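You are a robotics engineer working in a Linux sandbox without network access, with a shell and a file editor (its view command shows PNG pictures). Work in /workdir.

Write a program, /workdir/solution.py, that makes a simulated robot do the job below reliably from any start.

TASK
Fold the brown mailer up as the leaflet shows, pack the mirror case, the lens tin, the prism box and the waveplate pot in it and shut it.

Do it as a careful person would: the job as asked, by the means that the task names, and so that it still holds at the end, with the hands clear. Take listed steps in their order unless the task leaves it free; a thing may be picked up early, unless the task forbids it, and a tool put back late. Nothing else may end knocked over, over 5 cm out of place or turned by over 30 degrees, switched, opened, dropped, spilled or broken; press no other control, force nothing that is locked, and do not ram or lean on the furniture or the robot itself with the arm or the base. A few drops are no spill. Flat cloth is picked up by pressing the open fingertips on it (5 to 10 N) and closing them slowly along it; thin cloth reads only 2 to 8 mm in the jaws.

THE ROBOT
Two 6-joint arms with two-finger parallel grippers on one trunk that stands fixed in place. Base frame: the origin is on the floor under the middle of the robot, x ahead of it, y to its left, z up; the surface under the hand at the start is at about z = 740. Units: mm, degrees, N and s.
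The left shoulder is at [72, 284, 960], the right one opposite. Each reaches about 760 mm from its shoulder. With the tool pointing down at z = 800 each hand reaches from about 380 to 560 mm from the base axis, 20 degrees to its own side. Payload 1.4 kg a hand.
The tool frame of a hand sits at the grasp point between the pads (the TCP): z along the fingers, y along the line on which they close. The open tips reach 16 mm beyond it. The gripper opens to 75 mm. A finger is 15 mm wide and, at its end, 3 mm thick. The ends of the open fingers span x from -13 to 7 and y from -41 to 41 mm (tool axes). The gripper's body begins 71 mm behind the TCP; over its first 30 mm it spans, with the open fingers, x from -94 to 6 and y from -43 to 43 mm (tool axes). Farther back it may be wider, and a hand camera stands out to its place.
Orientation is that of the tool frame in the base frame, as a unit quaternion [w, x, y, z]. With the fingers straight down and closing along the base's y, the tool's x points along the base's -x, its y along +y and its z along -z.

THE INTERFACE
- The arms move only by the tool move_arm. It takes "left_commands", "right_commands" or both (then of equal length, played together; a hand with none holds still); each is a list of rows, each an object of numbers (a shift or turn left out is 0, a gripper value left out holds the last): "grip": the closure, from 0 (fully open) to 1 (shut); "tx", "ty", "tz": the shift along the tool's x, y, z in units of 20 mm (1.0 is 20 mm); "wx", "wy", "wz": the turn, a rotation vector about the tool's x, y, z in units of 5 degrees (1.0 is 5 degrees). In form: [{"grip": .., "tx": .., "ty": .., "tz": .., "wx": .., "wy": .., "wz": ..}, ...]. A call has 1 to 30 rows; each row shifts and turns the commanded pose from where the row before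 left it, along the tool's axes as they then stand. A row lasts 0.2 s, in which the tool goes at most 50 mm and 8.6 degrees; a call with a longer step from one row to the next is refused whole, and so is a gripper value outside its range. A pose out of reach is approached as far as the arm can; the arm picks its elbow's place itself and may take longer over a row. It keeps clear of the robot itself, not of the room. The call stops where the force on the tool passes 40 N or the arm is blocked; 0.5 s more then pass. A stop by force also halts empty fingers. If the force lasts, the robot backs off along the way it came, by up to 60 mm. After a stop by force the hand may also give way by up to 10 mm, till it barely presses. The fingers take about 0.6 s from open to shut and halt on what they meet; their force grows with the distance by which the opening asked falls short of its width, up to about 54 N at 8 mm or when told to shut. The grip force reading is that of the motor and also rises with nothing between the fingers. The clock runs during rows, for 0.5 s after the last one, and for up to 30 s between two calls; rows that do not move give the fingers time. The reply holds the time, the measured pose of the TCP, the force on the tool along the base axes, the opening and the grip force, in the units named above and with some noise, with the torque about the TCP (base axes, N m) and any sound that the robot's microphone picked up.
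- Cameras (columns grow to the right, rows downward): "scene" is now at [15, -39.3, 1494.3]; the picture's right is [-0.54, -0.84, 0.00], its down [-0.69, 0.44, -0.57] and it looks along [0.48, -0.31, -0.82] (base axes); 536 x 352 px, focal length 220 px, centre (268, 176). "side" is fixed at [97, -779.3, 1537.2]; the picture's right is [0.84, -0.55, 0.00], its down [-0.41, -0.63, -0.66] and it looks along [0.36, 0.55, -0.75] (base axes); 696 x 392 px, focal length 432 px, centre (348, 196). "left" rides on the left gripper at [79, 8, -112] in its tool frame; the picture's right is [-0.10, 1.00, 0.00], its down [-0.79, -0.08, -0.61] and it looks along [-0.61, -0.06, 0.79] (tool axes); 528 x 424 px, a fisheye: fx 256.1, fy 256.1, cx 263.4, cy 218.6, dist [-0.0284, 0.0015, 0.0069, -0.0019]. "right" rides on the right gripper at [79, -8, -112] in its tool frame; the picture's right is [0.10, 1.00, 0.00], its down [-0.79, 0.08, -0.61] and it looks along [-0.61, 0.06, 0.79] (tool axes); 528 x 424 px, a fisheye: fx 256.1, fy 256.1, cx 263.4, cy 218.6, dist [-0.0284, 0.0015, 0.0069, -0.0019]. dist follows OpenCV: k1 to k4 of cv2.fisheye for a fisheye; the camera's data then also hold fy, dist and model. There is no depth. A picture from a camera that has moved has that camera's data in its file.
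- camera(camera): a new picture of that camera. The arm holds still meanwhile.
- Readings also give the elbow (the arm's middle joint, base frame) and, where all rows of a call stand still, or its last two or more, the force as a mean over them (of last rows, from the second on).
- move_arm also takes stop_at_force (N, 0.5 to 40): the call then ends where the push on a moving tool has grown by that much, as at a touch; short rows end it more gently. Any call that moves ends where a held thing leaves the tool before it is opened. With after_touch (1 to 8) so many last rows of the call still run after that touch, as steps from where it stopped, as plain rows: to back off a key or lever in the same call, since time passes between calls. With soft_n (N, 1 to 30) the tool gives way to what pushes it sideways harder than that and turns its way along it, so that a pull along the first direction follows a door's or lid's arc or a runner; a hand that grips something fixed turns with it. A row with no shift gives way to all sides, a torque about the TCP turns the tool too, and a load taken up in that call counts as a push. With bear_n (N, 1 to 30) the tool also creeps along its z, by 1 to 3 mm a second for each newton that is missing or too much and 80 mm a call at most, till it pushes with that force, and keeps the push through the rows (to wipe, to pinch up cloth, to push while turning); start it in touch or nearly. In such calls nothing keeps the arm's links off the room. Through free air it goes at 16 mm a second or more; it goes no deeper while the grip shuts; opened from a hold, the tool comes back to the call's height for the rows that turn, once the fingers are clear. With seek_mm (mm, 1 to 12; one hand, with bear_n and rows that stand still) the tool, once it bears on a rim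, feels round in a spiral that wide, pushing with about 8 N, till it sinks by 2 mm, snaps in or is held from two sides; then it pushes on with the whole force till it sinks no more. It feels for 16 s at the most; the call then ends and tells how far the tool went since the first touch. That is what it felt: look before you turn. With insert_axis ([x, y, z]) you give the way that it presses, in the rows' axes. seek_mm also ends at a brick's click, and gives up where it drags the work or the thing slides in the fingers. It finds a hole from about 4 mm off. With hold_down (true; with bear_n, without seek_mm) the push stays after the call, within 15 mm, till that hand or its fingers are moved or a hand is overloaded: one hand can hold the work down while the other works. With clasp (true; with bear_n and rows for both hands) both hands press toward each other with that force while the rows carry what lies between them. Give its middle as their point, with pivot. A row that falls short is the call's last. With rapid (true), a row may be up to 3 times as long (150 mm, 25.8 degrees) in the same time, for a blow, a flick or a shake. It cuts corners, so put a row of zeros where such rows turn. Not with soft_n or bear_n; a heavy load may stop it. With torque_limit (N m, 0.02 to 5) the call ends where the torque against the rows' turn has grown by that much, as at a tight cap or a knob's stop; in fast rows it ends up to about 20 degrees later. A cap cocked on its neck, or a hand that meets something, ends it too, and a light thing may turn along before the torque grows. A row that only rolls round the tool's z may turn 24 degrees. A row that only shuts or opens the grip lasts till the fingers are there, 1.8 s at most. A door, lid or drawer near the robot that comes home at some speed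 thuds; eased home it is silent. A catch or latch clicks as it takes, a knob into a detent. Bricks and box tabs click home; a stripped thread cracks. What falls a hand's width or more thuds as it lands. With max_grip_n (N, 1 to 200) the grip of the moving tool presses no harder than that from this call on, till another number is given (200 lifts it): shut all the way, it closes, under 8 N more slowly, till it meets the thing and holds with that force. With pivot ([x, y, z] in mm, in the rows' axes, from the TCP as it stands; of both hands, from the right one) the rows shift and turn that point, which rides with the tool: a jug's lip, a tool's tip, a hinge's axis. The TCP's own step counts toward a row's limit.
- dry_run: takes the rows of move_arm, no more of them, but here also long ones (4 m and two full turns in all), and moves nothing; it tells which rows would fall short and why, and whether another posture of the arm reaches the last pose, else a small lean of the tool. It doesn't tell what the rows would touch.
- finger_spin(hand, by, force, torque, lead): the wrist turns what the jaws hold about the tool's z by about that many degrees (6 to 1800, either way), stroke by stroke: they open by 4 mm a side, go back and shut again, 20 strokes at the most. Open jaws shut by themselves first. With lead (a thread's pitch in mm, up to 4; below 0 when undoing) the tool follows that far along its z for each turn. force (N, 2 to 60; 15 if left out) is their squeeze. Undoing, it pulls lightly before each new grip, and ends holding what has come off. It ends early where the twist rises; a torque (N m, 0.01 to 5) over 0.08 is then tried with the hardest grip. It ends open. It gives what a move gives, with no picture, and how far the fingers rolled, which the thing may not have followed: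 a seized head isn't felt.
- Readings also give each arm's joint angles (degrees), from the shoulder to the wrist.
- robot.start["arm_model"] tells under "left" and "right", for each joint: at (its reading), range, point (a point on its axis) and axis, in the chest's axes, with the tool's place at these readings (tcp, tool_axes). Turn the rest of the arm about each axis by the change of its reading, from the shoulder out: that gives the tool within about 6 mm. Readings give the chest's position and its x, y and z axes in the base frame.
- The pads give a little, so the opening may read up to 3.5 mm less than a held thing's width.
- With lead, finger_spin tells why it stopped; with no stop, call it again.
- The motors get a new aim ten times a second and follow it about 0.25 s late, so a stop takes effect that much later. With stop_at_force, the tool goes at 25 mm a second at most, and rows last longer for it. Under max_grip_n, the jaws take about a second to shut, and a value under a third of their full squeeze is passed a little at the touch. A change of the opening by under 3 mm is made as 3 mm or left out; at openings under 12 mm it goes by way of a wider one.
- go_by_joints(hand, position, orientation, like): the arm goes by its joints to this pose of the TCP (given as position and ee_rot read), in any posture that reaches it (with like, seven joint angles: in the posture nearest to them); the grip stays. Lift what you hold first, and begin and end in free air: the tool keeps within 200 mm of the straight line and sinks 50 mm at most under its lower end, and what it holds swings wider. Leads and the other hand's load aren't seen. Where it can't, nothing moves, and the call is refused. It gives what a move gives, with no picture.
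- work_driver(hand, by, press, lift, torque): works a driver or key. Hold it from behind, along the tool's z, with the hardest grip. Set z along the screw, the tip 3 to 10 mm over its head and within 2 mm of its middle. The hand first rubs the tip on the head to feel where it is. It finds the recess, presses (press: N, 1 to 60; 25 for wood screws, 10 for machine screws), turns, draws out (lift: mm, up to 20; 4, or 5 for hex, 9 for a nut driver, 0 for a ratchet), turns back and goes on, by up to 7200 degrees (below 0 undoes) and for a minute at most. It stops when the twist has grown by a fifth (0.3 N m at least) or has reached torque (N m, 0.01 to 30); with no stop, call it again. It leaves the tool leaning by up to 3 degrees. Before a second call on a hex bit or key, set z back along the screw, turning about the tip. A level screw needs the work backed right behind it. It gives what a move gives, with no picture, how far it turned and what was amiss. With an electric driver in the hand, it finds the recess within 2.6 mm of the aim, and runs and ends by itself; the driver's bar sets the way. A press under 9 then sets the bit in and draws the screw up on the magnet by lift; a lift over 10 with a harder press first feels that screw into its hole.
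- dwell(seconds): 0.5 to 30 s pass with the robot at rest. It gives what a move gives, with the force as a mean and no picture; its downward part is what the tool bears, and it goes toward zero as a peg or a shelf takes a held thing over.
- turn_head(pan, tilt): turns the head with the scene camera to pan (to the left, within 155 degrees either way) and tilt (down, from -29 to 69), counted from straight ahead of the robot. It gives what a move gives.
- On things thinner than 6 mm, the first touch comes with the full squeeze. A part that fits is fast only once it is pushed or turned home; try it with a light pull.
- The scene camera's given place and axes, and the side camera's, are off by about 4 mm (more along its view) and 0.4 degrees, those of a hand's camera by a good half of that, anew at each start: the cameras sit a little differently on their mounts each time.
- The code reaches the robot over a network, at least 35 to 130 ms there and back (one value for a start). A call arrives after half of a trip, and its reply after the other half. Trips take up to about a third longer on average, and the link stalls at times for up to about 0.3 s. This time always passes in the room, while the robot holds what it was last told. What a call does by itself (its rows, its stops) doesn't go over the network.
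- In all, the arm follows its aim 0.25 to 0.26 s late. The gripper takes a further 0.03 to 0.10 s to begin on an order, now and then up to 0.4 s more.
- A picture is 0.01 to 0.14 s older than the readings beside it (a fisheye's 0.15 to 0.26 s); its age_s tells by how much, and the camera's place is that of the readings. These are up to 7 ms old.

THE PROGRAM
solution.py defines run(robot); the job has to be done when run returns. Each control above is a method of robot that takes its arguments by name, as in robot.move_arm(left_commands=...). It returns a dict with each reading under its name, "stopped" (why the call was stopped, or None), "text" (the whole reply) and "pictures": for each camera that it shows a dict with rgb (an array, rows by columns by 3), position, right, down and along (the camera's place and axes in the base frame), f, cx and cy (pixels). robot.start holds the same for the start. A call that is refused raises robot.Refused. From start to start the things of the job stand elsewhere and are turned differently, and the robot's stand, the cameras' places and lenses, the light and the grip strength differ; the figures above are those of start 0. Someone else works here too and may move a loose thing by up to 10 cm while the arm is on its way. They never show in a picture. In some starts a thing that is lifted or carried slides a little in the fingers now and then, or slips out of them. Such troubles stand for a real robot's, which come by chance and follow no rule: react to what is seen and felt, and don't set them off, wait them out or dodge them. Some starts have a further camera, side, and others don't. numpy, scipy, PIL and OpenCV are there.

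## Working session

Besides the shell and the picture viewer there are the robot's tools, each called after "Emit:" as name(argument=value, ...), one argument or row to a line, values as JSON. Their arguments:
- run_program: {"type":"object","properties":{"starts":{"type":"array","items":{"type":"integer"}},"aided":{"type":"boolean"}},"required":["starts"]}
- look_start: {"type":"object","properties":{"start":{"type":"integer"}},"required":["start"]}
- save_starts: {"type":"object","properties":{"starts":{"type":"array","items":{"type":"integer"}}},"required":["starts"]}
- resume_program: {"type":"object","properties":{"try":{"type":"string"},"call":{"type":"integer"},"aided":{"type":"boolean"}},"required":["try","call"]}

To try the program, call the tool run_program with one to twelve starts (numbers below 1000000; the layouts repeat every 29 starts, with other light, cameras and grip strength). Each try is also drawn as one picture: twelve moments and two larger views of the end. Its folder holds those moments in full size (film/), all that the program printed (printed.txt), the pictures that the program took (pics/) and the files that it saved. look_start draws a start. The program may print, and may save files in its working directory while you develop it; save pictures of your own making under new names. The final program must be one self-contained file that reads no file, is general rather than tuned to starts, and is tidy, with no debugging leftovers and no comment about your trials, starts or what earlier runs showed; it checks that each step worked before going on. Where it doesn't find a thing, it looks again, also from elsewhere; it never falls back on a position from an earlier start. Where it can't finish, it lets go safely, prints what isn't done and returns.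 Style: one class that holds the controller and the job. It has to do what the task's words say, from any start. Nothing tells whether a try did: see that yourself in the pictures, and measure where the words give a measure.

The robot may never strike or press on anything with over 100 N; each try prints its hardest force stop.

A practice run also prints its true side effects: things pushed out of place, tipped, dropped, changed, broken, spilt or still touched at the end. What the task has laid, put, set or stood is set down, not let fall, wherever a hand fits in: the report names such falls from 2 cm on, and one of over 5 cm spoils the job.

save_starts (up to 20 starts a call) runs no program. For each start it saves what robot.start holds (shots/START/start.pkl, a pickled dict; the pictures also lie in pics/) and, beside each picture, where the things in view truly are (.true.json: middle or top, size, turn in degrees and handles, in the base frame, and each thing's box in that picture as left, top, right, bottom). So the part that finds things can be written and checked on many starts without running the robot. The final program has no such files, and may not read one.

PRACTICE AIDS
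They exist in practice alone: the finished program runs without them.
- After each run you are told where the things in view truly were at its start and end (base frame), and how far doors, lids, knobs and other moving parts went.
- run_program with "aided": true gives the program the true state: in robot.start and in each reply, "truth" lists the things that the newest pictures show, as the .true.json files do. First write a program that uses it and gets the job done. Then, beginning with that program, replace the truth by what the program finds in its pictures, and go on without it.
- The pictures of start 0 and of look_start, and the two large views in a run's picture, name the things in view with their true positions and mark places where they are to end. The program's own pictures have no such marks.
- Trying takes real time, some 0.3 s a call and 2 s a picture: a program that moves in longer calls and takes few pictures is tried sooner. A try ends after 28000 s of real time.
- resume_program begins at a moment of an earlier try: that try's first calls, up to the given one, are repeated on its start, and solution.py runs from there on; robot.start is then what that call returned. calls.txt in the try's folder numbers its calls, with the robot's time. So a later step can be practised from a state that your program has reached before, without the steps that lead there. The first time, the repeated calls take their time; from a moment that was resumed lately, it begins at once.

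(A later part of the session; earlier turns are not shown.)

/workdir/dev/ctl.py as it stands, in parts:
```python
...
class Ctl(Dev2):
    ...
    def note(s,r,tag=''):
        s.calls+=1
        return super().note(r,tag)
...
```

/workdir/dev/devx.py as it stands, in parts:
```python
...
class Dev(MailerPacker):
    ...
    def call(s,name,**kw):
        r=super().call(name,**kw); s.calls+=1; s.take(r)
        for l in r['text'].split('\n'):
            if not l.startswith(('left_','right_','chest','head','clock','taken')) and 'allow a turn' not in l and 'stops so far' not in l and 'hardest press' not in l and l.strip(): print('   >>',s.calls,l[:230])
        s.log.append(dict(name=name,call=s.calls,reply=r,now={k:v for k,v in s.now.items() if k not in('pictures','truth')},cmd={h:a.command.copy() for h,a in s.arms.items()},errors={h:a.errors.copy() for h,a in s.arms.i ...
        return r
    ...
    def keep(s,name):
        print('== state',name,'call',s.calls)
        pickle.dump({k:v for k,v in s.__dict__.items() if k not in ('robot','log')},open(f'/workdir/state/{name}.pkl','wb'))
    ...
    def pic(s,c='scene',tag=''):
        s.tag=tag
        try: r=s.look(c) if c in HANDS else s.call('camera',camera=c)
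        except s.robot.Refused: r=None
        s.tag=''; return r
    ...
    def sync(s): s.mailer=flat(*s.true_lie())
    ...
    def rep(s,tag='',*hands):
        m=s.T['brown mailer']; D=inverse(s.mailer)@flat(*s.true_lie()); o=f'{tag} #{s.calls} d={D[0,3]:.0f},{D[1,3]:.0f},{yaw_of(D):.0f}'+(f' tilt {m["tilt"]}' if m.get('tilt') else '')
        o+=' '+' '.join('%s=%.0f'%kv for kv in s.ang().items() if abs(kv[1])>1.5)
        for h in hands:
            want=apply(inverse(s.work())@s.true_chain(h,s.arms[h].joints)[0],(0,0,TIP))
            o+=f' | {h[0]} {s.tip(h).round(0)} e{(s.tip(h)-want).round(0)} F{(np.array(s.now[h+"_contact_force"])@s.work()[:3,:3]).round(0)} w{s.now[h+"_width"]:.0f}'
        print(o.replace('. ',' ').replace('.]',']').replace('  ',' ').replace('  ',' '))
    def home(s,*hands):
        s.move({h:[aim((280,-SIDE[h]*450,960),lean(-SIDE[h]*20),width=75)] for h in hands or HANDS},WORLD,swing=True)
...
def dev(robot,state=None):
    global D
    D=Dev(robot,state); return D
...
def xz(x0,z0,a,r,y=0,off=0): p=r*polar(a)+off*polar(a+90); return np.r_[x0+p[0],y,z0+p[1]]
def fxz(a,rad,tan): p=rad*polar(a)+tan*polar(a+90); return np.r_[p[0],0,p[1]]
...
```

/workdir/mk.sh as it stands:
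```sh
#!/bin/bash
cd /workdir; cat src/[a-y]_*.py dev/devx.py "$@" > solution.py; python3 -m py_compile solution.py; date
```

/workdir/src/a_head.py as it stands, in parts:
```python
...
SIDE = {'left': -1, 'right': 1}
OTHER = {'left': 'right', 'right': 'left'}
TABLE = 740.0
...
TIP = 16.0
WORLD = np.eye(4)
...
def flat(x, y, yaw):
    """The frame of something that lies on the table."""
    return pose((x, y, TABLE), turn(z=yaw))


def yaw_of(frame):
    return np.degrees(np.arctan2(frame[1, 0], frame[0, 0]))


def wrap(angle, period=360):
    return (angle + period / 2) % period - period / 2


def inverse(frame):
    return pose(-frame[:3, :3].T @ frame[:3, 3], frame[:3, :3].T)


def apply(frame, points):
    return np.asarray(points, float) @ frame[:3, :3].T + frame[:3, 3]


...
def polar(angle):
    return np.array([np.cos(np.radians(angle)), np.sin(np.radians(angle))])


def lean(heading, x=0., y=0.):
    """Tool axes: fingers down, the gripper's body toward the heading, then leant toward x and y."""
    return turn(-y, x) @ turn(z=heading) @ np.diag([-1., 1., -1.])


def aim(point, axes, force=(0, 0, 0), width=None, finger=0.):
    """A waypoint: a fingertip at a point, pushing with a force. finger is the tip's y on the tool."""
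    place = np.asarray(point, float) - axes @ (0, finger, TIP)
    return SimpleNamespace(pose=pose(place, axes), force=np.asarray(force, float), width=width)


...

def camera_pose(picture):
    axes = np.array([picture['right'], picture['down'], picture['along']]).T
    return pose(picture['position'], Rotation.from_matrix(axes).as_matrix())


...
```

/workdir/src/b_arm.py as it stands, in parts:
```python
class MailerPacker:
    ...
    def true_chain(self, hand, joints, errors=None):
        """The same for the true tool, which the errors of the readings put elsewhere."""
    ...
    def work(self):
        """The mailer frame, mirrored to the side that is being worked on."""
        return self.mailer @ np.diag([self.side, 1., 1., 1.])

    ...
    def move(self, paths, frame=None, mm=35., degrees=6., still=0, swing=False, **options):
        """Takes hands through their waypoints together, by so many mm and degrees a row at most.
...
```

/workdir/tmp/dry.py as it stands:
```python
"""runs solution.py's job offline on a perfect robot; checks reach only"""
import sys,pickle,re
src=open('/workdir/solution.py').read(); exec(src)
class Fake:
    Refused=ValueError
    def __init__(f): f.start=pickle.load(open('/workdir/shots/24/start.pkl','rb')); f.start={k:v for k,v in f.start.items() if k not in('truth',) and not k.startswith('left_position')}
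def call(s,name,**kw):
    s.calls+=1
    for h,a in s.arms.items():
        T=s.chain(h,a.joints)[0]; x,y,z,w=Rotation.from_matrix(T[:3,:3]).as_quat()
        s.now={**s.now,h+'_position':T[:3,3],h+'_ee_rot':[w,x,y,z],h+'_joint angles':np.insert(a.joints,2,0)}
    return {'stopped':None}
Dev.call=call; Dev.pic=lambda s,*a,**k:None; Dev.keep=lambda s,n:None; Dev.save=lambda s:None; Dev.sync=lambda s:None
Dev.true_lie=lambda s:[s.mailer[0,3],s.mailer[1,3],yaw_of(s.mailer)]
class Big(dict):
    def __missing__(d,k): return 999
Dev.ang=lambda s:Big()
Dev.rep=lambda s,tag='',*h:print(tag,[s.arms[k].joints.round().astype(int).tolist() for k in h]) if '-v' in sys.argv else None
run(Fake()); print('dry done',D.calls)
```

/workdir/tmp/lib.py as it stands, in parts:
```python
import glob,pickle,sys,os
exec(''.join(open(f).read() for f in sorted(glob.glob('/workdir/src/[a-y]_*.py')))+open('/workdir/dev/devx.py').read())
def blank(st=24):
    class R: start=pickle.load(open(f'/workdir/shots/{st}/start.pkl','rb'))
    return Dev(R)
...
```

```bash
cd /workdir
python3 - <<'E'
p='/workdir/src/a_head.py'; s=open(p).read()
s=s.replace('''def camera_pose(picture):''','''def swept(hinge, axis, angle, radius, behind=0.):
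    """A point on a panel that has turned up about a hinge, or behind it, and the panel's normal there.

    axis is the level direction in which the panel points at an angle of zero.
    """
    (cos, sin), axis, up = polar(angle), np.asarray(axis, float), np.array([0, 0, 1.])
    along, normal = cos * axis + sin * up, cos * up - sin * axis
    return hinge + radius * along - behind * normal, normal, along


def camera_pose(picture):''')
open(p,'w').write(s)
p='/workdir/dev/devx.py'; s=open(p).read()
s=s.replace("    def home(s,*hands):","""    def note(s,tag,*hands,pic=None):
        if pic: s.pic(pic)
        s.rep(tag,*hands)
    def locate(s,*a): s.sync()
    def home(s,*hands):""")
open(p,'w').write(s)
E
cat > src/c_fold.py <<'E'

    # ------------------------------------------------------------------ holding the mailer

    def assign(self, worker):
        """Mirrors the waypoints for this hand to work on its own side. Gives it and the holding hand."""
        self.side = SIDE[worker]
        return worker, OTHER[worker]

    def hold(self, hand, point, axes, force=15.):
        """Pins the mailer to the table with shut fingertips."""
        self.move({hand: [aim((*point, 110), axes, width=0), aim((*point, 15), axes)]})
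        self.move({hand: [aim((*point, 5), axes), aim((*point, 5), axes, (0, 0, -force))]}, mm=5)

    def rise(self, *hands, height=110.):
        """Takes the load off the fingertips and lifts them straight up."""
        paths = {}
        for hand in hands:
            tool = self.true_chain(hand, self.arms[hand].joints)[0]
            x, y, z = apply(tool, (0, 0, TIP))
            paths[hand] = [aim((x, y, level), tool[:3, :3]) for level in (z + 3, max(TABLE + height, z + 3))]
        self.move(paths, WORLD)

    @staticmethod
    def pinching(height=35., force=(0, 0, 0), width=0., y=-67.):
        """The waypoint of the hand that holds the mailer by its front wall."""
        return aim((-68, y, height), lean(0, -10, -1), force, width)

    def pinch(self, hand):
        self.move({hand: [self.pinching(120, width=44, y=-72)]}, swing=True)
        self.move({hand: [self.pinching(width=44)]})
        self.move({hand: [self.pinching()]}, still=3, max_grip_n=200)

    def unpinch(self, hand):
        self.move({hand: [self.pinching()]})
        self.move({hand: [self.pinching(width=30)]}, still=2)
        self.move({hand: [self.pinching(120, width=30)]})

    def carry(self, hand, goal):
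        """Slides the mailer, which a hand holds by its front wall, to a place [x, y, yaw]."""
        start = np.r_[self.mailer[:2, 3], yaw_of(self.mailer)]
        change = np.r_[goal[:2] - start[:2], wrap(goal[2] - start[2])]
        mirror = np.diag([self.side, 1., 1., 1.])
        path = [self.pinching() for _ in range(8)]
        for i, point in enumerate(path):
            point.pose = inverse(self.work()) @ flat(*start + change * (i + 1) / 8) @ mirror @ point.pose
        self.move({hand: path}, mm=20, degrees=4, still=1)
        self.mailer = flat(*goal)

    # ------------------------------------------------------------------ folding

    def loosen_walls(self, worker):
        """Creases the front and back walls a little, so that fingertips fit under both ends of the blank."""
        worker, holder = self.assign(worker)

        def holding(pull=0., press=17.):
            return aim((-10, 105, 5), lean(0, 0, 25), (0, -pull, -press))

        def lifting(angle, push=0., lift=0., radius=195.4, down=0.):
            point, normal, along = swept((-35, 66.4, 1.5), (0, -1, 0), angle, radius)
            return aim(point, lean(0, 0, angle / 2 - 12), lift * normal - push * along - (0, 0, down), 30, -15)

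        def hooking(tilt, angle, radius, slant, push):
            hinge = swept((-35, 66.4, 1.5), (0, -1, 0), tilt, 132.8)[0]
            point, normal, _ = swept(hinge, (0, -1, 0), tilt + angle, radius, 4)
            return aim(point, lean(0, 0, slant), push * normal, 0)

        self.move({worker: [lifting(4, radius=204)]})
        self.move({worker: [lifting(0, radius=201), lifting(0, radius=201, down=3), lifting(0, 4, down=3),
                            lifting(0, 8, down=1)], holder: [holding()] * 3 + [holding(4)]}, mm=4, still=1)
        self.move({worker: [lifting(angle, 8, min(2, .7 + angle / 9)) for angle in (4, 8, 16, 24, 30)]}, mm=8)
        self.note('lift', worker)
        self.move({worker: [lifting(22, 6, 1.2), lifting(14, 4, .6), lifting(7, 2), lifting(7, radius=215)],
                   holder: [holding(3), holding()]}, mm=12)
        self.move({worker: [aim((-35, y, z), lean(0, 0, -52), width=0) for y, z in ((-150, 25), (-142, 5), (-116, 5))]},
                  mm=12)
        hook = ((15, 3, 46, -52, 1.2), (25, 10, 45, -52, 3), (25, 30, 45, -55, 5), (25, 50, 47, -50, 5),
                (25, 62, 48, -45, 5))
        self.move({worker: [hooking(*row) for row in hook], holder: [holding(row[-1] / 2) for row in hook]}, mm=12)
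        self.note('hook', worker)
        self.move({worker: [hooking(20, 45, 48, -50, 1.5), hooking(6, 32, 48, -55, 0), hooking(6, 25, 90, -55, 0)],
                   holder: [holding()]}, mm=15)
        self.rise(holder, height=30)
        self.rise(worker, height=90)

    def fold_back_wall(self, holder):
        """Overfolds the back wall, with the lid on it, so that it springs back to upright."""
        holder, worker = self.assign(holder)

        def pushing(angle, radius, slant, push, inward=0.):
            point, normal, along = swept((0, 66.4, 1.5), (0, 1, 0), angle, radius, 4)
            return aim(point, lean(0, 0, slant), push * normal - inward * along, 0)

        self.move({worker: [aim((0, 340, 80), lean(0, 0, 50))]})
        self.hold(holder, (-30, -15), lean(0, 0, -38), 17)
        self.move({worker: [aim((0, y, z), lean(0, 0, 55)) for y, z in ((335, 25), (330, 5), (303, 5))]}, mm=12)
        self.move({worker: [pushing(*row) for row in (
            (12, 236, 55, .6), (22, 232, 55, 1), (35, 228, 57, 1.2), (50, 215, 60, 1.2), (65, 190, 60, 1.4),
            (75, 130, 55, 1.9), (82, 50, 48, 4), (100, 50, 38, 5), (120, 50, 30, 5), (130, 50, 25, 5, 1))]}, mm=17)
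        self.note('BW 130', worker)
        self.move({holder: [aim((-30, y, z), lean(0, 0, slant)) for y, z, slant in (
            (-15, 6, -38), (-25, 22, -40), (-140, 95, -45), (-260, 120, -35))]}, mm=25)
        self.move({worker: [pushing(142, 50, 20, 7, 1.5), pushing(152, 50, 18, 8, 1.5)]}, mm=12)
        self.call('dwell', seconds=20)
        self.note('BW max', worker)
        self.move({worker: [pushing(*row) for row in (
            (140, 50, 20, 4, 1), (120, 50, 30, 2.5, 1), (100, 50, 35, 1), (85, 50, 45, 0), (65, 62, 50, 0))]}, mm=15)
        self.move({worker: [aim((0, 170, 80), lean(0, 0, 40)), aim((-30, 190, 290), lean(0, 0, 10))]})
        self.note('BW rest')

    def fold_front_wall(self, worker):
        worker, holder = self.assign(worker)

        def pushing(angle, radius, slant, push):
            point, normal, _ = swept((10, -66.4, 1.5), (0, -1, 0), angle, radius, 4)
            return aim(point, lean(0, 0, slant), push * normal, 0)

        self.move({holder: [aim((-30, 0, 290), lean(0))]})
        self.hold(holder, (-30, 6), lean(0, 0, 5), 19)
        self.move({worker: [aim((10, y, z), lean(0, 0, -52), width=0) for y, z in ((-160, 50), (-145, 6), (-115, 6))]},
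                  mm=20)
        self.move({worker: [pushing(*row) for row in (
            (35, 52, -55, 3), (60, 52, -52, 5), (90, 54, -42, 5), (120, 54, -42, 5), (150, 54, -42, 8))]}, mm=12)
        self.call('dwell', seconds=20)
        self.note('FW max', worker, holder)
        self.move({worker: [pushing(130, 54, -42, 3), pushing(100, 54, -42, 1.5), pushing(70, 54, -45, 0),
                            aim((60, -200, 130), lean(0, 0, -35))]}, mm=15)
        self.rise(holder, height=110)
        self.note('FW rest')

    def fold_ears(self, worker):
        """Overfolds the two ears of one side, so that they spring back to square."""
        def pushing(end, angle, heading, x, y, behind, push=1.5):
            along, normal = polar(angle) * (1, -end), polar(angle)[::-1] * (-1, -end)
            point = (104.8, end * 66.4) + 45 * along - behind * normal
            return aim((*point, 26), lean(heading, x, y), (*push * normal, 0), 0)

        self.move({worker: [aim((215, 60, 110), lean(50, 36, 5), width=0)]}, swing=True)
        self.move({worker: [aim((200, 110, 50), lean(50, 36, 5)), pushing(1, -38, 54, 36, 6, 7, 0)]})
        self.move({worker: [pushing(1, *row) for row in (
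            (0, 51, 38, 0, 7), (30, 49, 37, 0, 8), (60, 36, 37, -10, 9), (90, 35, 35, -15, 9),
            (125, 20, 24, -20, 8), (148, 16, 22, -26, 7))]}, mm=12)
        self.call('dwell', seconds=10)
        self.note('back ear', worker)
        self.move({worker: [pushing(1, 125, 20, 24, -20, 8, .7), pushing(1, 95, 35, 35, -15, 9, 0),
                            pushing(1, 70, 36, 37, -10, 9, 0), aim((200, -10, 90), lean(35, 25, -10))]}, mm=20)
        self.move({worker: [aim((150, -105, 90), lean(30, 5, -14)), pushing(-1, -38, 30, 5, -14, 8, 0)]})
        self.move({worker: [pushing(-1, *row) for row in (
            (0, 36, 3, -15, 6), (45, 35, 14, -14, 7), (90, 35, 20, 0, 9), (125, 30, 20, 7, 8),
            (146, 27, 20, 9, 7))]}, mm=12)
        self.call('dwell', seconds=10)
        self.note('front ear', worker)
        self.move({worker: [pushing(-1, 125, 30, 20, 7, 8, .7), pushing(-1, 95, 35, 20, 0, 9, 0),
                            pushing(-1, 70, 35, 18, -5, 9, 0), aim((200, -30, 120), lean(45, 10, 0))]}, mm=20)
E
cat > dev/e23.py <<'E'
def job(robot):
    s=dev(robot,'s24'); F,L='right','left'
    s.loosen_walls(F); s.locate(); s.fold_back_wall(F); s.pic(); s.rep('bw'); s.locate(); s.fold_front_wall(F); s.pic(); s.rep('fw'); s.locate(); s.keep('x24')
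    s.move({F:[aim((300,-400,900),lean(0))]},WORLD,swing=True)
    s.pinch(L); s.rep('pinched',L); s.carry(L,np.array([390,0,-90.])); s.move({L:[s.pinching(force=(0,0,-15))]}); s.pic(); s.rep('carried',L); s.locate(); s.keep('y24')
    s.fold_ears(F); s.unpinch(L); s.pic(); s.rep('ears R'); s.locate()
    s.move({L:[aim((-230,-30,150),lean(90))]},swing=True)
    s.assign(L); s.pinch(F); s.move({F:[s.pinching(force=(0,0,-15))]}); s.rep('pinched',F); s.locate(); s.fold_ears(L); s.pic(); s.rep('ears L'); s.pic('side'); s.keep('z24')
E
./mk.sh dev/e23.py; python3 tmp/dry.py
```

```text
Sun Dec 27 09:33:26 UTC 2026
ABORT the left hand cannot reach [ 405.  163. 1046.] [657, 683, 548, 324] 
dry done 63
```

Emit:
resume_program(
  try="runs/025_start24",
  call=44,
  aided=true,
)

```text
start 24: the program ran to its end; ended at 152 s after 20 calls; force stops 0; side effects: none; picture: runs/037_start24/film.png
truly, at the start (base frame, mm): brown mailer middle [378.0, -29.0, 741.0], turned -79.0 degrees; mirror case middle [577.0, 299.0, 749.0], turned -42.0 degrees; brown mailer inside top [382.0, -28.0, 743.0], turned -79.0 degrees; lens tin middle [486.0, 336.0, 749.0], turned 67.0 degrees; prism box middle [292.0, -280.0, 749.0], turned 128.0 degrees; waveplate pot middle [483.0, -475.0, 749.0], turned -160.0 degrees; brown mailer left outer wall middle [351.0, 108.0, 741.0], turned to 0.0 degrees (shut 90.0, open 0.0); brown mailer left wall top middle [345.0, 143.0, 741.0], turned to 0.0 degrees (shut 90.0, open 0.0); brown mailer right front ear middle [308.0, -180.0, 741.0], turned to -0.0 degrees (shut 90.0, open 0.0); brown mailer left front ear middle [257.0, 85.0, 741.0], turned to -0.0 degrees (shut 90.0, open 0.0); brown mailer left inner wall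 middle [338.0, 176.0, 741.0], turned to 0.0 degrees (shut 90.0, open 0.0); brown mailer front wall middle [282.0, -48.0, 741.0], turned to 0.0 degrees (shut 90.0, open 0.0); brown mailer right outer wall middle [404.0, -167.0, 741.0], turned to 0.0 degrees (shut 90.0, open 0.0); brown mailer right wall top middle [411.0, -201.0, 741.0], turned to 0.0 degrees (shut 90.0, open 0.0); brown mailer left back ear middle [447.0, 122.0, 741.0], turned to 0.0 degrees (shut 90.0, open 0.0); brown mailer right inner wall middle [417.0, -235.0, 741.0], turned to 0.0 degrees (shut 90.0, open 0.0)
truly, at the end (base frame, mm): brown mailer middle [392.0, -34.0, 741.0], turned -13.0 degrees; mirror case middle [577.0, 299.0, 749.0], turned -42.0 degrees; brown mailer inside top [393.0, -30.0, 743.0], turned -13.0 degrees; lens tin middle [484.0, 324.0, 749.0], turned 66.0 degrees; prism box middle [292.0, -280.0, 749.0], turned 128.0 degrees; waveplate pot middle [483.0, -475.0, 749.0], turned -160.0 degrees; brown mailer back wall middle [407.0, 33.0, 773.0], turned to 85.9 degrees (shut 90.0, open 0.0); brown mailer lid middle [409.0, 39.0, 869.0], turned to 0.5 degrees (shut 90.0, open 0.0); brown mailer left lid wing middle [291.0, 66.0, 871.0], turned to 0.2 degrees (shut 90.0, open 0.0); brown mailer right lid wing middle [526.0, 13.0, 871.0], turned to 0.2 degrees (shut 90.0, open 0.0); brown mailer left back ear middle [277.0, 68.0, 771.0], turned to -10.1 degrees (shut 90.0, open 0.0); brown mailer right back ear middle [540.0, 9.0, 771.0], turned to -10.1 degrees (shut 90.0, open 0.0); brown mailer tuck flap middle [410.0, 45.0, 962.0], turned to -0.3 degrees (shut 90.0, open 0.0); brown mailer left outer wall middle [256.0, -3.0, 742.0], turned to 0.1 degrees (shut 90.0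, open 0.0); brown mailer right outer wall middle [529.0, -65.0, 742.0], turned to 0.0 degrees (shut 90.0, open 0.0); brown mailer front wall middle [371.0, -128.0, 750.0], turned to 16.1 degrees (shut 90.0, open 0.0)
truly, parts that move: brown mailer left outer wall turns from 90 (shut) to 0 (open) degrees: 0 at the start, 0 to 0.8 on the way, 0.1 at the end; brown mailer left wall top turns from 90 (shut) to 0 (open) degrees: 0 at the start, -1.3 to 0 on the way, -0.6 at the end; brown mailer right front ear turns from 90 (shut) to 0 (open) degrees: -0 at the start, -0 to 0.1 on the way, 0.1 at the end; brown mailer left front ear turns from 90 (shut) to 0 (open) degrees: -0 at the start, -0 to 0.2 on the way, 0.2 at the end; brown mailer left inner wall turns from 90 (shut) to 0 (open) degrees: 0 at the start, -1.3 to 0 on the way, -0.9 at the end; brown mailer front wall turns from 90 (shut) to 0 (open) degrees: 0 at the start, 0 to 39.1 on the way, 16.1 at the end; brown mailer right outer wall turns from 90 (shut) to 0 (open) degrees: 0 at the start, 0 to 0.7 on the way, 0 at the end; brown mailer right wall top turns from 90 (shut) to 0 (open) degrees: 0 at the start, 0 to 0 on the way, 0 at the end
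lift #47 d=0,7,0 tilt 26 FW=8 BW=25 | r [-37 -91 96] e[-2 -3 -2] F[-2 -9 3] w31
hook #50 d=-1,7,-1 tilt 26 FW=39 BW=26 | r [-37 -72 94] e[ -2 -12 -12] F[ 2 -7 -2] w0
BW 130 #59 d=0,-1,0 FW=16 BW=126 LID=-5 | l [ 1 30 54] e[ 1 -7 12] F[-1 3 6] w0
BW max #62 d=0,-1,0 FW=16 BW=146 LBE=-24 RBE=-24 | l [ 1 14 39] e[ 1 -10 11] F[-2 1 8] w0
ABORT the left hand cannot reach [ 407.  164. 1046.] [657, 683, 548, 324] s.loosen_walls(F); s.locate(); s.fold_back_wall(F); s.pic(); s.rep('bw'); s.locate(); s.fold_front_wall(F); s.pic(); s.rep('fw'); s.locate(); s.keep('
```

```bash
cd /workdir && python3 - <<'E'
p='src/c_fold.py'; s=open(p).read()
s=s.replace("aim((-30, 190, 290), lean(0, 0, 10))","aim((-30, 150, 280), lean(0, -25, 25))")
s=s.replace("self.move({holder: [aim((-30, 0, 290), lean(0))]})","self.move({holder: [aim((-30, -10, 280), lean(0, -25, 10)), aim((-30, -10, 200), lean(0, -10, 5))]})")
open(p,'w').write(s)
E
./mk.sh dev/e23.py; python3 tmp/dry.py -v | tr '\n' ' '
```

```text
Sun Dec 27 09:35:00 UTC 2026
lift [[31, 27, 101, 51, 91, 44]] hook [[16, 15, 133, 4, 50, 38]] BW 130 [[30, 50, 79, 42, 66, 21]] BW max [[34, 53, 74, 45, 73, 24]] BW rest [] bw [] FW max [[19, 36, 120, -3, 54, 40], [42, 56, 73, 48, 85, 31]] FW rest [] fw [] pinched [[56, 50, 74, 48, 97, 45]] carried [[43, 29, 113, 30, 83, -45]] back ear [[23, 29, 135, -21, 79, 101]] front ear [[22, 37, 112, 30, 67, 85]] ears R [] pinched [[44, 27, 116, 26, 83, -45]] back ear [[22, 31, 132, -17, 80, 101]] front ear [[21, 38, 109, 33, 68, 85]] ears L [] dry done 104 
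```

Emit:
resume_program(
  try="runs/025_start24",
  call=44,
  aided=true,
)

```text
start 24: the program ran to its end; ended at 308 s after 66 calls; force stops 0; side effects: wj mailer front is still touched; picture: runs/038_start24/film.png
truly, at the start (base frame, mm): brown mailer middle [378.0, -29.0, 741.0], turned -79.0 degrees; mirror case middle [577.0, 299.0, 749.0], turned -42.0 degrees; brown mailer inside top [382.0, -28.0, 743.0], turned -79.0 degrees; lens tin middle [486.0, 336.0, 749.0], turned 67.0 degrees; prism box middle [292.0, -280.0, 749.0], turned 128.0 degrees; waveplate pot middle [483.0, -475.0, 749.0], turned -160.0 degrees; brown mailer left outer wall middle [351.0, 108.0, 741.0], turned to 0.0 degrees (shut 90.0, open 0.0); brown mailer left wall top middle [345.0, 143.0, 741.0], turned to 0.0 degrees (shut 90.0, open 0.0); brown mailer right front ear middle [308.0, -180.0, 741.0], turned to -0.0 degrees (shut 90.0, open 0.0); brown mailer left front ear middle [257.0, 85.0, 741.0], turned to -0.0 degrees (shut 90.0, open 0.0); brown mailer left inner wall middle [338.0, 176.0, 741.0], turned to 0.0 degrees (shut 90.0, open 0.0); brown mailer front wall middle [282.0, -48.0, 741.0], turned to 0.0 degrees (shut 90.0, open 0.0); brown mailer right outer wall middle [404.0, -167.0, 741.0], turned to 0.0 degrees (shut 90.0, open 0.0); brown mailer right wall top middle [411.0, -201.0, 741.0], turned to 0.0 degrees (shut 90.0, open 0.0); brown mailer left back ear middle [447.0, 122.0, 741.0], turned to 0.0 degrees (shut 90.0, open 0.0); brown mailer right inner wall middle [417.0, -235.0, 741.0], turned to 0.0 degrees (shut 90.0, open 0.0)
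truly, at the end (base frame, mm): brown mailer middle [388.0, 0.0, 742.0], turned -89.0 degrees; mirror case middle [577.0, 299.0, 749.0], turned -42.0 degrees; brown mailer inside top [392.0, 0.0, 743.0], turned -89.0 degrees; lens tin middle [486.0, 336.0, 749.0], turned 67.0 degrees; prism box middle [292.0, -280.0, 749.0], turned 128.0 degrees; waveplate pot middle [483.0, -475.0, 749.0], turned -160.0 degrees; brown mailer right front ear middle [352.0, -105.0, 772.0], turned to 90.6 degrees (shut 90.0, open 0.0); brown mailer front wall middle [321.0, -1.0, 773.0], turned to 89.0 degrees (shut 90.0, open 0.0); brown mailer right outer wall middle [390.0, -140.0, 742.0], turned to 0.1 degrees (shut 90.0, open 0.0); brown mailer right back ear middle [435.0, -105.0, 779.0], turned to 89.2 degrees (shut 90.0, open 0.0); brown mailer right wall top middle [390.0, -175.0, 742.0], turned to -0.1 degrees (shut 90.0, open 0.0); brown mailer left inner wall middle [386.0, 209.0, 742.0], turned to -0.3 degrees (shut 90.0, open 0.0); brown mailer left wall top middle [386.0, 174.0, 742.0], turned to -0.1 degrees (shut 90.0, open 0.0); brown mailer left front ear middle [350.0, 104.0, 772.0], turned to 90.0 degrees (shut 90.0, open 0.0); brown mailer left outer wall middle [387.0, 140.0, 742.0], turned to 0.2 degrees (shut 90.0, open 0.0); brown mailer left lid wing middle [488.0, 121.0, 867.0], turned to -0.4 degrees (shut 90.0, open 0.0)
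truly, parts that move: brown mailer left outer wall turns from 90 (shut) to 0 (open) degrees: 0 at the start, 0 to 0.8 on the way, 0.2 at the end; brown mailer left wall top turns from 90 (shut) to 0 (open) degrees: 0 at the start, -1.2 to 0 on the way, -0.1 at the end; brown mailer right front ear turns from 90 (shut) to 0 (open) degrees: -0 at the start, -23.7 to 152.2 on the way, 90.6 at the end; brown mailer left front ear turns from 90 (shut) to 0 (open) degrees: -0 at the start, -23.7 to 151.2 on the way, 90 at the end; brown mailer left inner wall turns from 90 (shut) to 0 (open) degrees: 0 at the start, -1.2 to 0 on the way, -0.3 at the end; brown mailer front wall turns from 90 (shut) to 0 (open) degrees: 0 at the start, 0 to 144.9 on the way, 89 at the end; brown mailer right outer wall turns from 90 (shut) to 0 (open) degrees: 0 at the start, 0 to 0.7 on the way, 0.1 at the end; brown mailer right wall top turns from 90 (shut) to 0 (open) degrees: 0 at the start, -0.1 to 0 on the way, -0.1 at the end
lift #47 d=0,7,0 tilt 26 FW=8 BW=25 | r [-37 -91 96] e[-2 -3 -2] F[-2 -9 3] w31
hook #50 d=-1,7,-1 tilt 26 FW=41 BW=26 | r [-37 -71 94] e[ -2 -10 -11] F[ 0 -9 -2] w0
BW 130 #59 d=0,-1,0 FW=17 BW=126 LID=-5 | l [ 2 30 54] e[ 2 -8 12] F[-3 3 7] w0
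BW max #62 d=0,-1,0 FW=17 BW=146 LBE=-22 RBE=-22 | l [ 2 16 39] e[ 2 -8 10] F[-1 2 9] w0
BW rest #64 d=-0,-4,0 FW=17 BW=86 LBE=-9 RBE=-9
bw #65 d=-0,-4,0 FW=17 BW=86 LBE=-9 RBE=-9
FW max #71 d=-0,1,0 FW=145 BW=85 LFE=-24 RFE=-24 LBE=-9 RBE=-9 | r [ 9 -30 29] e[-1 -8 -3] F[-0 -7 8] w0 | l [-30 3 7] e[-0 -3 2] F[ 1 -0 22] w0
FW rest #73 d=-0,1,0 FW=86 BW=85 LFE=-10 RFE=-10 LBE=-9 RBE=-9
fw #74 d=-0,1,0 FW=86 BW=85 LFE=-10 RFE=-10 LBE=-9 RBE=-9
== state x24 call 74
pinched #78 d=1,0,0 FW=88 BW=84 LFE=-10 RFE=-10 LBE=-9 RBE=-9 | l [-68 -68 36] e[-0 -1 1] F[-1 0 2] w2
carried #81 d=1,0,0 FW=89 BW=79 LFE=-10 RFE=-10 LBE=-9 RBE=-9 | l [-66 -66 36] e[2 1 1] F[ 3 1 14] w2
== state y24 call 81
back ear #85 d=1,-2,-1 FW=89 BW=75 LFE=-10 RFE=-10 LBE=-9 RBE=150 | r [68 42 29] e[-2 5 3] F[ 0 -0 0] w0
front ear #89 d=-0,-1,-1 FW=89 BW=75 LFE=-10 RFE=152 LBE=-9 RBE=89 | r [ 70 -42 25] e[-1 -7 -1] F[0 1 1] w0
ears R #94 d=-0,-1,0 FW=87 BW=75 LFE=-10 RFE=91 LBE=-9 RBE=89
pinched #99 d=0,0,0 FW=89 BW=74 LFE=-10 RFE=91 LBE=-9 RBE=89 | r [-66 -66 35] e[2 1 0] F[ 2 -1 17] w2
back ear #103 d=-1,-1,1 FW=89 BW=76 LFE=-10 RFE=91 LBE=148 RBE=89 | l [70 43 29] e[-1 6 3] F[ 2 -1 0] w0
front ear #107 d=-1,-1,1 FW=89 BW=75 LFE=151 RFE=91 LBE=88 RBE=89 | l [ 72 -43 24] e[ 1 -8 -2] F[ 1 -1 2] w0
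ears L #109 d=-1,-1,1 FW=89 BW=75 LFE=90 RFE=91 LBE=88 RBE=89
== state z24 call 110
```

```bash
cd /workdir
cat >> src/c_fold.py <<'E'

    @staticmethod
    def rolling(point, x, y, width=0., force=(0, 0, 0)):
        """A waypoint for the inner fingertip of a hand that straddles a side wall."""
        return aim(point, lean(90, x, y), force, width, width / 2)

    def outer_wall(self, angle, radius, x, y, push):
        point, normal, _ = swept((108.2, -10, 1.5), (1, 0, 0), angle, radius, 4)
        return self.rolling(point, x, y, 0, push * normal)

    def raise_side(self, worker, holder):
        """Tips the mailer up by its front wall, slips a fingertip under a side flap and raises that."""
        self.move({worker: [self.rolling((275, -15, 70), 52, -5)]}, swing=True)
        self.move({holder: [self.pinching(), self.pinching(62, y=-63)],
                   worker: [self.rolling((265, -15, z), 52, -5) for z in (30, 6)]}, mm=15, still=1)
        self.move({worker: [self.rolling((233, -15, 6), 52, -5)],
                   holder: [self.pinching(62, (.7, 0, 0), y=-63)]}, mm=12)
        self.note('under', worker, holder)
        self.move({holder: [self.pinching(force=(1.5, 0, 0)), self.pinching(force=(1.5, 0, -16))],
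                   worker: [self.outer_wall(12, 122, 52, -5, .8)]}, mm=8)
        self.note('down', worker, holder)
        self.move({worker: [self.outer_wall(*row, 1.3) for row in (
            (25, 120, 50, -5), (45, 117, 42, -10), (70, 110, 30, -15), (88, 105, 20, -20))]}, mm=12)
        self.note('O up', worker)
        self.move({worker: [self.outer_wall(70, 112, 30, -15, .6), self.outer_wall(45, 120, 42, -10, 0),
                            self.rolling((250, 0, 120), 40, 0)]}, mm=20)

    def square_back_wall(self, worker):
        """Nudges the lid forward by its wing till the back wall is upright; friction in the crease keeps it so."""
        def behind(x, y, push=0.):
            return aim((x, y, 120), lean(90, 40, 8), (0, -push, 0), 0)

        self.move({worker: [behind(215, 60), behind(190, 135), behind(128, 135)]})
        self.move({worker: [behind(128, 68, .5)]}, mm=10, still=3)
        self.note('nudge', worker, pic='scene')
        self.move({worker: [behind(128, 80), behind(128, 100)]}, mm=4)
        self.move({worker: [behind(200, 100), behind(240, 20)]}, mm=25)
E
cat > dev/e24.py <<'E'
def job(robot):
    s=dev(robot,'z24'); s.sync(); h,o=s.assign('left'); S='L'
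    s.raise_side(h,o); s.pic(); s.rep('raised'); s.sync(); s.square_back_wall(h); s.pic(); s.rep('squared'); s.keep('a24')
    B=s.rolling
    s.move({h:[s.outer_wall(38,115,42,-10,0)]}); s.move({h:[s.outer_wall(*v) for v in ((55,108,38,-12,.8),(72,102,30,-15,1.4),(89,96,20,-20,1.8))]},mm=12); s.rep('O',h)
    for b,off,w,f in ((100,4,0,4),(120,4,20,4.7),(145,3.5,32,4.7),(165,3,40,4.7),(182,2,40,4)):
        s.move({h:[B(xz(108.2,64.5,b,32,-5,-off),20,-20,w,fxz(b,0,f))]},mm=6); s.rep('T %d'%b,h)
    s.pic('side'); s.pic(); s.rep('see'); s.keep('a24b')
    for b,l,r,f in ((200,15,30,5),(225,10,36,4),(245,5,42,3),(258,0,44,2)):
        p=xz(101.4,64.5,b,r,-5,-1.5); s.move({h:[B(p,l,-20,(110.5-p[0])/polar(l)[0],fxz(b,0,f)*(0,0,1))]},mm=6,still=1); s.rep('I %d'%b,h)
        if s.now[h+'_contact_force'][2]>14: s.pic(); s.rep('stuck'); return
    P=lambda f=0,w=0:aim((104.8,-5,20),lean(90,0,-20),(0,0,-f),w)
    s.move({h:[P()]},still=4,max_grip_n=20); s.rep('pinch',h); s.pic('side')
    for f in (5,10,15):
        s.move({h:[P(f)]},still=1); s.rep('press %d'%f,h)
    s.move({h:[P()]}); s.move({h:[P(0,25)]},still=3); s.rep('open',h)
    s.move({h:[aim((104.8,-35,110),lean(90,0,-20),width=25)]}); s.rep('up',h); s.pic('side'); s.pic(h); s.keep('a24c')
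E
./mk.sh dev/e24.py; python3 tmp/dry.py
```

```text
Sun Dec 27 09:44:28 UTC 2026
ABORT the left hand cannot reach [526. 137. 872.] [694, 720, 627, 324] 
dry done 116
```

```bash
cd /workdir && python3 - <<'E'
p='src/c_fold.py'; s=open(p).read()
s=s.replace("aim((x, y, 120), lean(90, 40, 8)","aim((x, y, 112), lean(90, 42, -6)")
s=s.replace("behind(190, 135), behind(128, 135)","behind(190, 122), behind(128, 122)").replace("behind(128, 68, .5)","behind(128, 70, .5)")
open(p,'w').write(s)
E
./mk.sh dev/e24.py; python3 tmp/dry.py -v | tr '\n' ' '
```

```text
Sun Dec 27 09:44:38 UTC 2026
under [[-12, 48, 110, 31, 38, -16], [43, 24, 114, 32, 83, -45]] down [[-11, 45, 110, 33, 38, -14], [44, 27, 116, 26, 83, -45]] O up [[22, 12, 123, 18, 79, 26]] raised [] nudge [[7, 38, 91, 38, 49, 13]] squared [] O [[23, 13, 124, 16, 79, 26]] T 100 [[23, 14, 122, 16, 80, 27]] T 120 [[24, 15, 123, 14, 80, 27]] T 145 [[25, 17, 123, 12, 80, 28]] T 165 [[25, 19, 124, 9, 80, 29]] T 182 [[25, 21, 124, 7, 80, 29]] see [] I 200 [[28, 23, 122, 10, 86, 30]] I 225 [[30, 26, 120, 11, 91, 31]] I 245 [[32, 28, 118, 13, 96, 32]] I 258 [[34, 30, 115, 17, 101, 33]] pinch [[33, 30, 116, 16, 100, 33]] press 5 [[33, 30, 116, 16, 100, 33]] press 10 [[33, 30, 116, 16, 100, 33]] press 15 [[33, 30, 116, 16, 100, 33]] open [[33, 30, 116, 16, 100, 33]] up [[36, 14, 114, 34, 101, 36]] dry done 138 
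```

Emit:
resume_program(
  try="runs/038_start24",
  call=110,
  aided=true,
)

```text
start 24: the program ran to its end; ended at 344 s after 24 calls; force stops 0; side effects: wj mailer front is still touched; wj mailer left side is still touched; wj mailer left inner is still touched; picture: runs/039_start24/film.png
truly, at the start (base frame, mm): brown mailer middle [378.0, -29.0, 741.0], turned -79.0 degrees; mirror case middle [577.0, 299.0, 749.0], turned -42.0 degrees; brown mailer inside top [382.0, -28.0, 743.0], turned -79.0 degrees; lens tin middle [486.0, 336.0, 749.0], turned 67.0 degrees; prism box middle [292.0, -280.0, 749.0], turned 128.0 degrees; waveplate pot middle [483.0, -475.0, 749.0], turned -160.0 degrees; brown mailer left outer wall middle [351.0, 108.0, 741.0], turned to 0.0 degrees (shut 90.0, open 0.0); brown mailer left wall top middle [345.0, 143.0, 741.0], turned to 0.0 degrees (shut 90.0, open 0.0); brown mailer right front ear middle [308.0, -180.0, 741.0], turned to -0.0 degrees (shut 90.0, open 0.0); brown mailer left front ear middle [257.0, 85.0, 741.0], turned to -0.0 degrees (shut 90.0, open 0.0); brown mailer left inner wall middle [338.0, 176.0, 741.0], turned to 0.0 degrees (shut 90.0, open 0.0); brown mailer front wall middle [282.0, -48.0, 741.0], turned to 0.0 degrees (shut 90.0, open 0.0); brown mailer right outer wall middle [404.0, -167.0, 741.0], turned to 0.0 degrees (shut 90.0, open 0.0); brown mailer right wall top middle [411.0, -201.0, 741.0], turned to 0.0 degrees (shut 90.0, open 0.0); brown mailer left back ear middle [447.0, 122.0, 741.0], turned to 0.0 degrees (shut 90.0, open 0.0); brown mailer right inner wall middle [417.0, -235.0, 741.0], turned to 0.0 degrees (shut 90.0, open 0.0)
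truly, at the end (base frame, mm): brown mailer middle [393.0, 3.0, 741.0], turned -89.0 degrees; mirror case middle [577.0, 299.0, 749.0], turned -42.0 degrees; brown mailer inside top [397.0, 3.0, 743.0], turned -89.0 degrees; lens tin middle [486.0, 336.0, 749.0], turned 67.0 degrees; prism box middle [292.0, -280.0, 749.0], turned 128.0 degrees; waveplate pot middle [483.0, -475.0, 749.0], turned -160.0 degrees; brown mailer left wall top middle [392.0, 108.0, 806.0], turned to 65.7 degrees (shut 90.0, open 0.0); brown mailer left inner wall middle [392.0, 75.0, 814.0], turned to 11.9 degrees (shut 90.0, open 0.0); brown mailer right front ear middle [356.0, -102.0, 773.0], turned to 90.5 degrees (shut 90.0, open 0.0); brown mailer left outer wall middle [392.0, 112.0, 773.0], turned to 90.4 degrees (shut 90.0, open 0.0); brown mailer left front ear middle [354.0, 108.0, 773.0], turned to 90.0 degrees (shut 90.0, open 0.0); brown mailer left back ear middle [430.0, 109.0, 774.0], turned to 90.0 degrees (shut 90.0, open 0.0); brown mailer front wall middle [325.0, 3.0, 773.0], turned to 87.6 degrees (shut 90.0, open 0.0); brown mailer left lid wing middle [464.0, 125.0, 871.0], turned to 1.5 degrees (shut 90.0, open 0.0); brown mailer right outer wall middle [394.0, -137.0, 742.0], turned to 0.8 degrees (shut 90.0, open 0.0); brown mailer right back ear middle [432.0, -102.0, 774.0], turned to 89.1 degrees (shut 90.0, open 0.0)
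truly, parts that move: brown mailer left outer wall turns from 90 (shut) to 0 (open) degrees: 0 at the start, 0 to 90.4 on the way, 90.4 at the end; brown mailer left wall top turns from 90 (shut) to 0 (open) degrees: 0 at the start, -1.2 to 65.7 on the way, 65.7 at the end; brown mailer right front ear turns from 90 (shut) to 0 (open) degrees: -0 at the start, -23.7 to 152.2 on the way, 90.5 at the end; brown mailer left front ear turns from 90 (shut) to 0 (open) degrees: -0 at the start, -23.7 to 151.2 on the way, 90 at the end; brown mailer left inner wall turns from 90 (shut) to 0 (open) degrees: 0 at the start, -1.2 to 13.2 on the way, 11.9 at the end; brown mailer front wall turns from 90 (shut) to 0 (open) degrees: 0 at the start, 0 to 144.9 on the way, 87.6 at the end; brown mailer right outer wall turns from 90 (shut) to 0 (open) degrees: 0 at the start, 0 to 1.1 on the way, 0.8 at the end; brown mailer right wall top turns from 90 (shut) to 0 (open) degrees: 0 at the start, -0.1 to 0 on the way, -0.1 at the end
under #113 d=-2,4,0 tilt 12 FW=77 BW=75 LFE=90 RFE=91 LBE=88 RBE=89 | l [235 -17 3] e[ 2 -2 -3] F[ 0 1 -0] w0 | r [-67 -62 63] e[1 1 1] F[ 1 2 -0] w2
down #114 d=-3,6,-1 tilt 1 FW=88 BW=75 LFE=90 RFE=90 LBE=88 RBE=89 LO=10 LT=6 LI=5 | l [230 -12 21] e[ 2 -2 -2] F[ 1 -0 -2] w0 | r [-61 -63 36] e[7 4 1] F[ 1 1 17] w2
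O up #115 d=-3,5,-1 FW=88 BW=75 LFE=90 RFE=90 LBE=88 RBE=89 LO=85 LT=6 LI=5 | l [116 -11 108] e[-0 -1 1] F[ 2 -1 -1] w0
raised #117 d=-4,5,0 FW=88 BW=75 LFE=90 RFE=90 LBE=88 RBE=89 LO=39
nudge #120 d=-0,-1,0 FW=88 BW=75 LFE=90 RFE=90 LBE=88 RBE=89 LO=39 LW=2 | l [130 69 109] e[ 2 -1 -3] F[ 0 3 -1] w0
squared #123 d=-0,-1,0 FW=88 BW=86 LFE=90 RFE=90 LBE=88 RBE=89 LO=39
== state a24 call 123
O #125 d=-0,-1,0 FW=88 BW=86 LFE=90 RFE=90 LBE=90 RBE=89 LO=89 LT=3 LI=2 | l [111 -10 99] e[-3 0 2] F[ 1 -0 -1] w0
T 100 #126 d=-0,-1,0 FW=88 BW=86 LFE=90 RFE=90 LBE=90 RBE=89 LO=90 LT=11 LI=8 | l [101 -9 98] e[-6 -4 1] F[ 3 -2 1] w0
T 120 #127 d=1,-0,0 FW=88 BW=86 LFE=90 RFE=90 LBE=90 RBE=89 LO=90 LT=26 LI=13 | l [98 -8 93] e[-7 -4 2] F[ 2 -0 4] w20
T 145 #128 d=1,-0,0 FW=88 BW=86 LFE=90 RFE=90 LBE=90 RBE=89 LO=90 LT=49 LI=13 | l [91 -7 81] e[-8 -3 1] F[ 0 -0 4] w32
T 165 #129 d=1,-0,0 FW=88 BW=86 LFE=90 RFE=90 LBE=90 RBE=89 LO=90 LT=60 LI=12 | l [90 -7 75] e[-6 -3 6] F[ 1 -1 6] w40
T 182 #130 d=1,-0,0 FW=88 BW=86 LFE=90 RFE=90 LBE=90 RBE=89 LO=90 LT=60 LI=12 | l [90 -6 75] e[-5 -2 16] F[ 3 -4 16] w40
see #132 d=1,-0,0 FW=88 BW=86 LFE=90 RFE=90 LBE=90 RBE=89 LO=90 LT=60 LI=12
== state a24b call 132
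I 200 #133 d=1,-0,0 FW=88 BW=86 LFE=90 RFE=90 LBE=90 RBE=89 LO=90 LT=66 LI=12 | l [89 -7 73] e[-3 -3 23] F[ 3 -4 20] w40
stuck #134 d=1,-0,0 FW=88 BW=86 LFE=90 RFE=90 LBE=90 RBE=89 LO=90 LT=66 LI=12
```

```bash
cd /workdir && cat > dev/e25.py <<'E'
def job(robot):
    s=dev(robot,'a24'); s.sync(); h,o=s.assign('left'); S='L'
    B=s.rolling
    s.move({h:[s.outer_wall(30,115,42,-10,0)]}); s.move({h:[s.outer_wall(*v) for v in ((55,108,38,-12,.8),(72,102,30,-15,1.4),(89,96,20,-20,1.8))]},mm=12)
    T=lambda b,off,w,f:B(xz(108.2,64.5,b,33,-3,-off),20,-20,w,fxz(b,0,f))
    s.move({h:[T(*v) for v in ((100,4,0,3.5),(120,4,30,4),(145,3.5,56,4))]},mm=6); s.rep('T',h)
    for v in ((165,3,56,4),(182,2,56,4)):
        s.move({h:[T(*v)]},mm=6); s.rep('T %d'%v[0],h)
    s.keep('a24b')
    for b,l,r,f,m in ((200,17,33,5,6),(225,10,37,4,3),(245,5,42,3,2),(258,0,44,2,1)):
        p=xz(101.4,64.5,b,r,-3,-1.5); s.move({h:[B(p,l,-20,(110+m-p[0])/polar(l)[0],fxz(b,0,f)*(0,0,1))]},mm=6,still=1); s.rep('I %d'%b,h)
        if s.now[h+'_contact_force'][2]>14: s.pic(); s.rep('stuck'); return
    P=lambda f=0,w=0:aim((104.8,-3,20),lean(90,0,-20),(0,0,-f),w)
    s.move({h:[P()]},still=4,max_grip_n=20); s.rep('pinch',h); s.pic('side')
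    for f in (5,10,15):
        s.move({h:[P(f)]},still=1); s.rep('press %d'%f,h)
    s.move({h:[P()]}); s.move({h:[P(0,25)]},still=3); s.rep('open',h)
    s.move({h:[aim((104.8,-35,110),lean(90,0,-20),width=25)]}); s.rep('up',h); s.pic('side'); s.pic(h); s.pic(); s.rep('end'); s.keep('a24c')
E
./mk.sh dev/e25.py; python3 tmp/dry.py
```

```text
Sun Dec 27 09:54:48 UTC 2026
dry done 139
```

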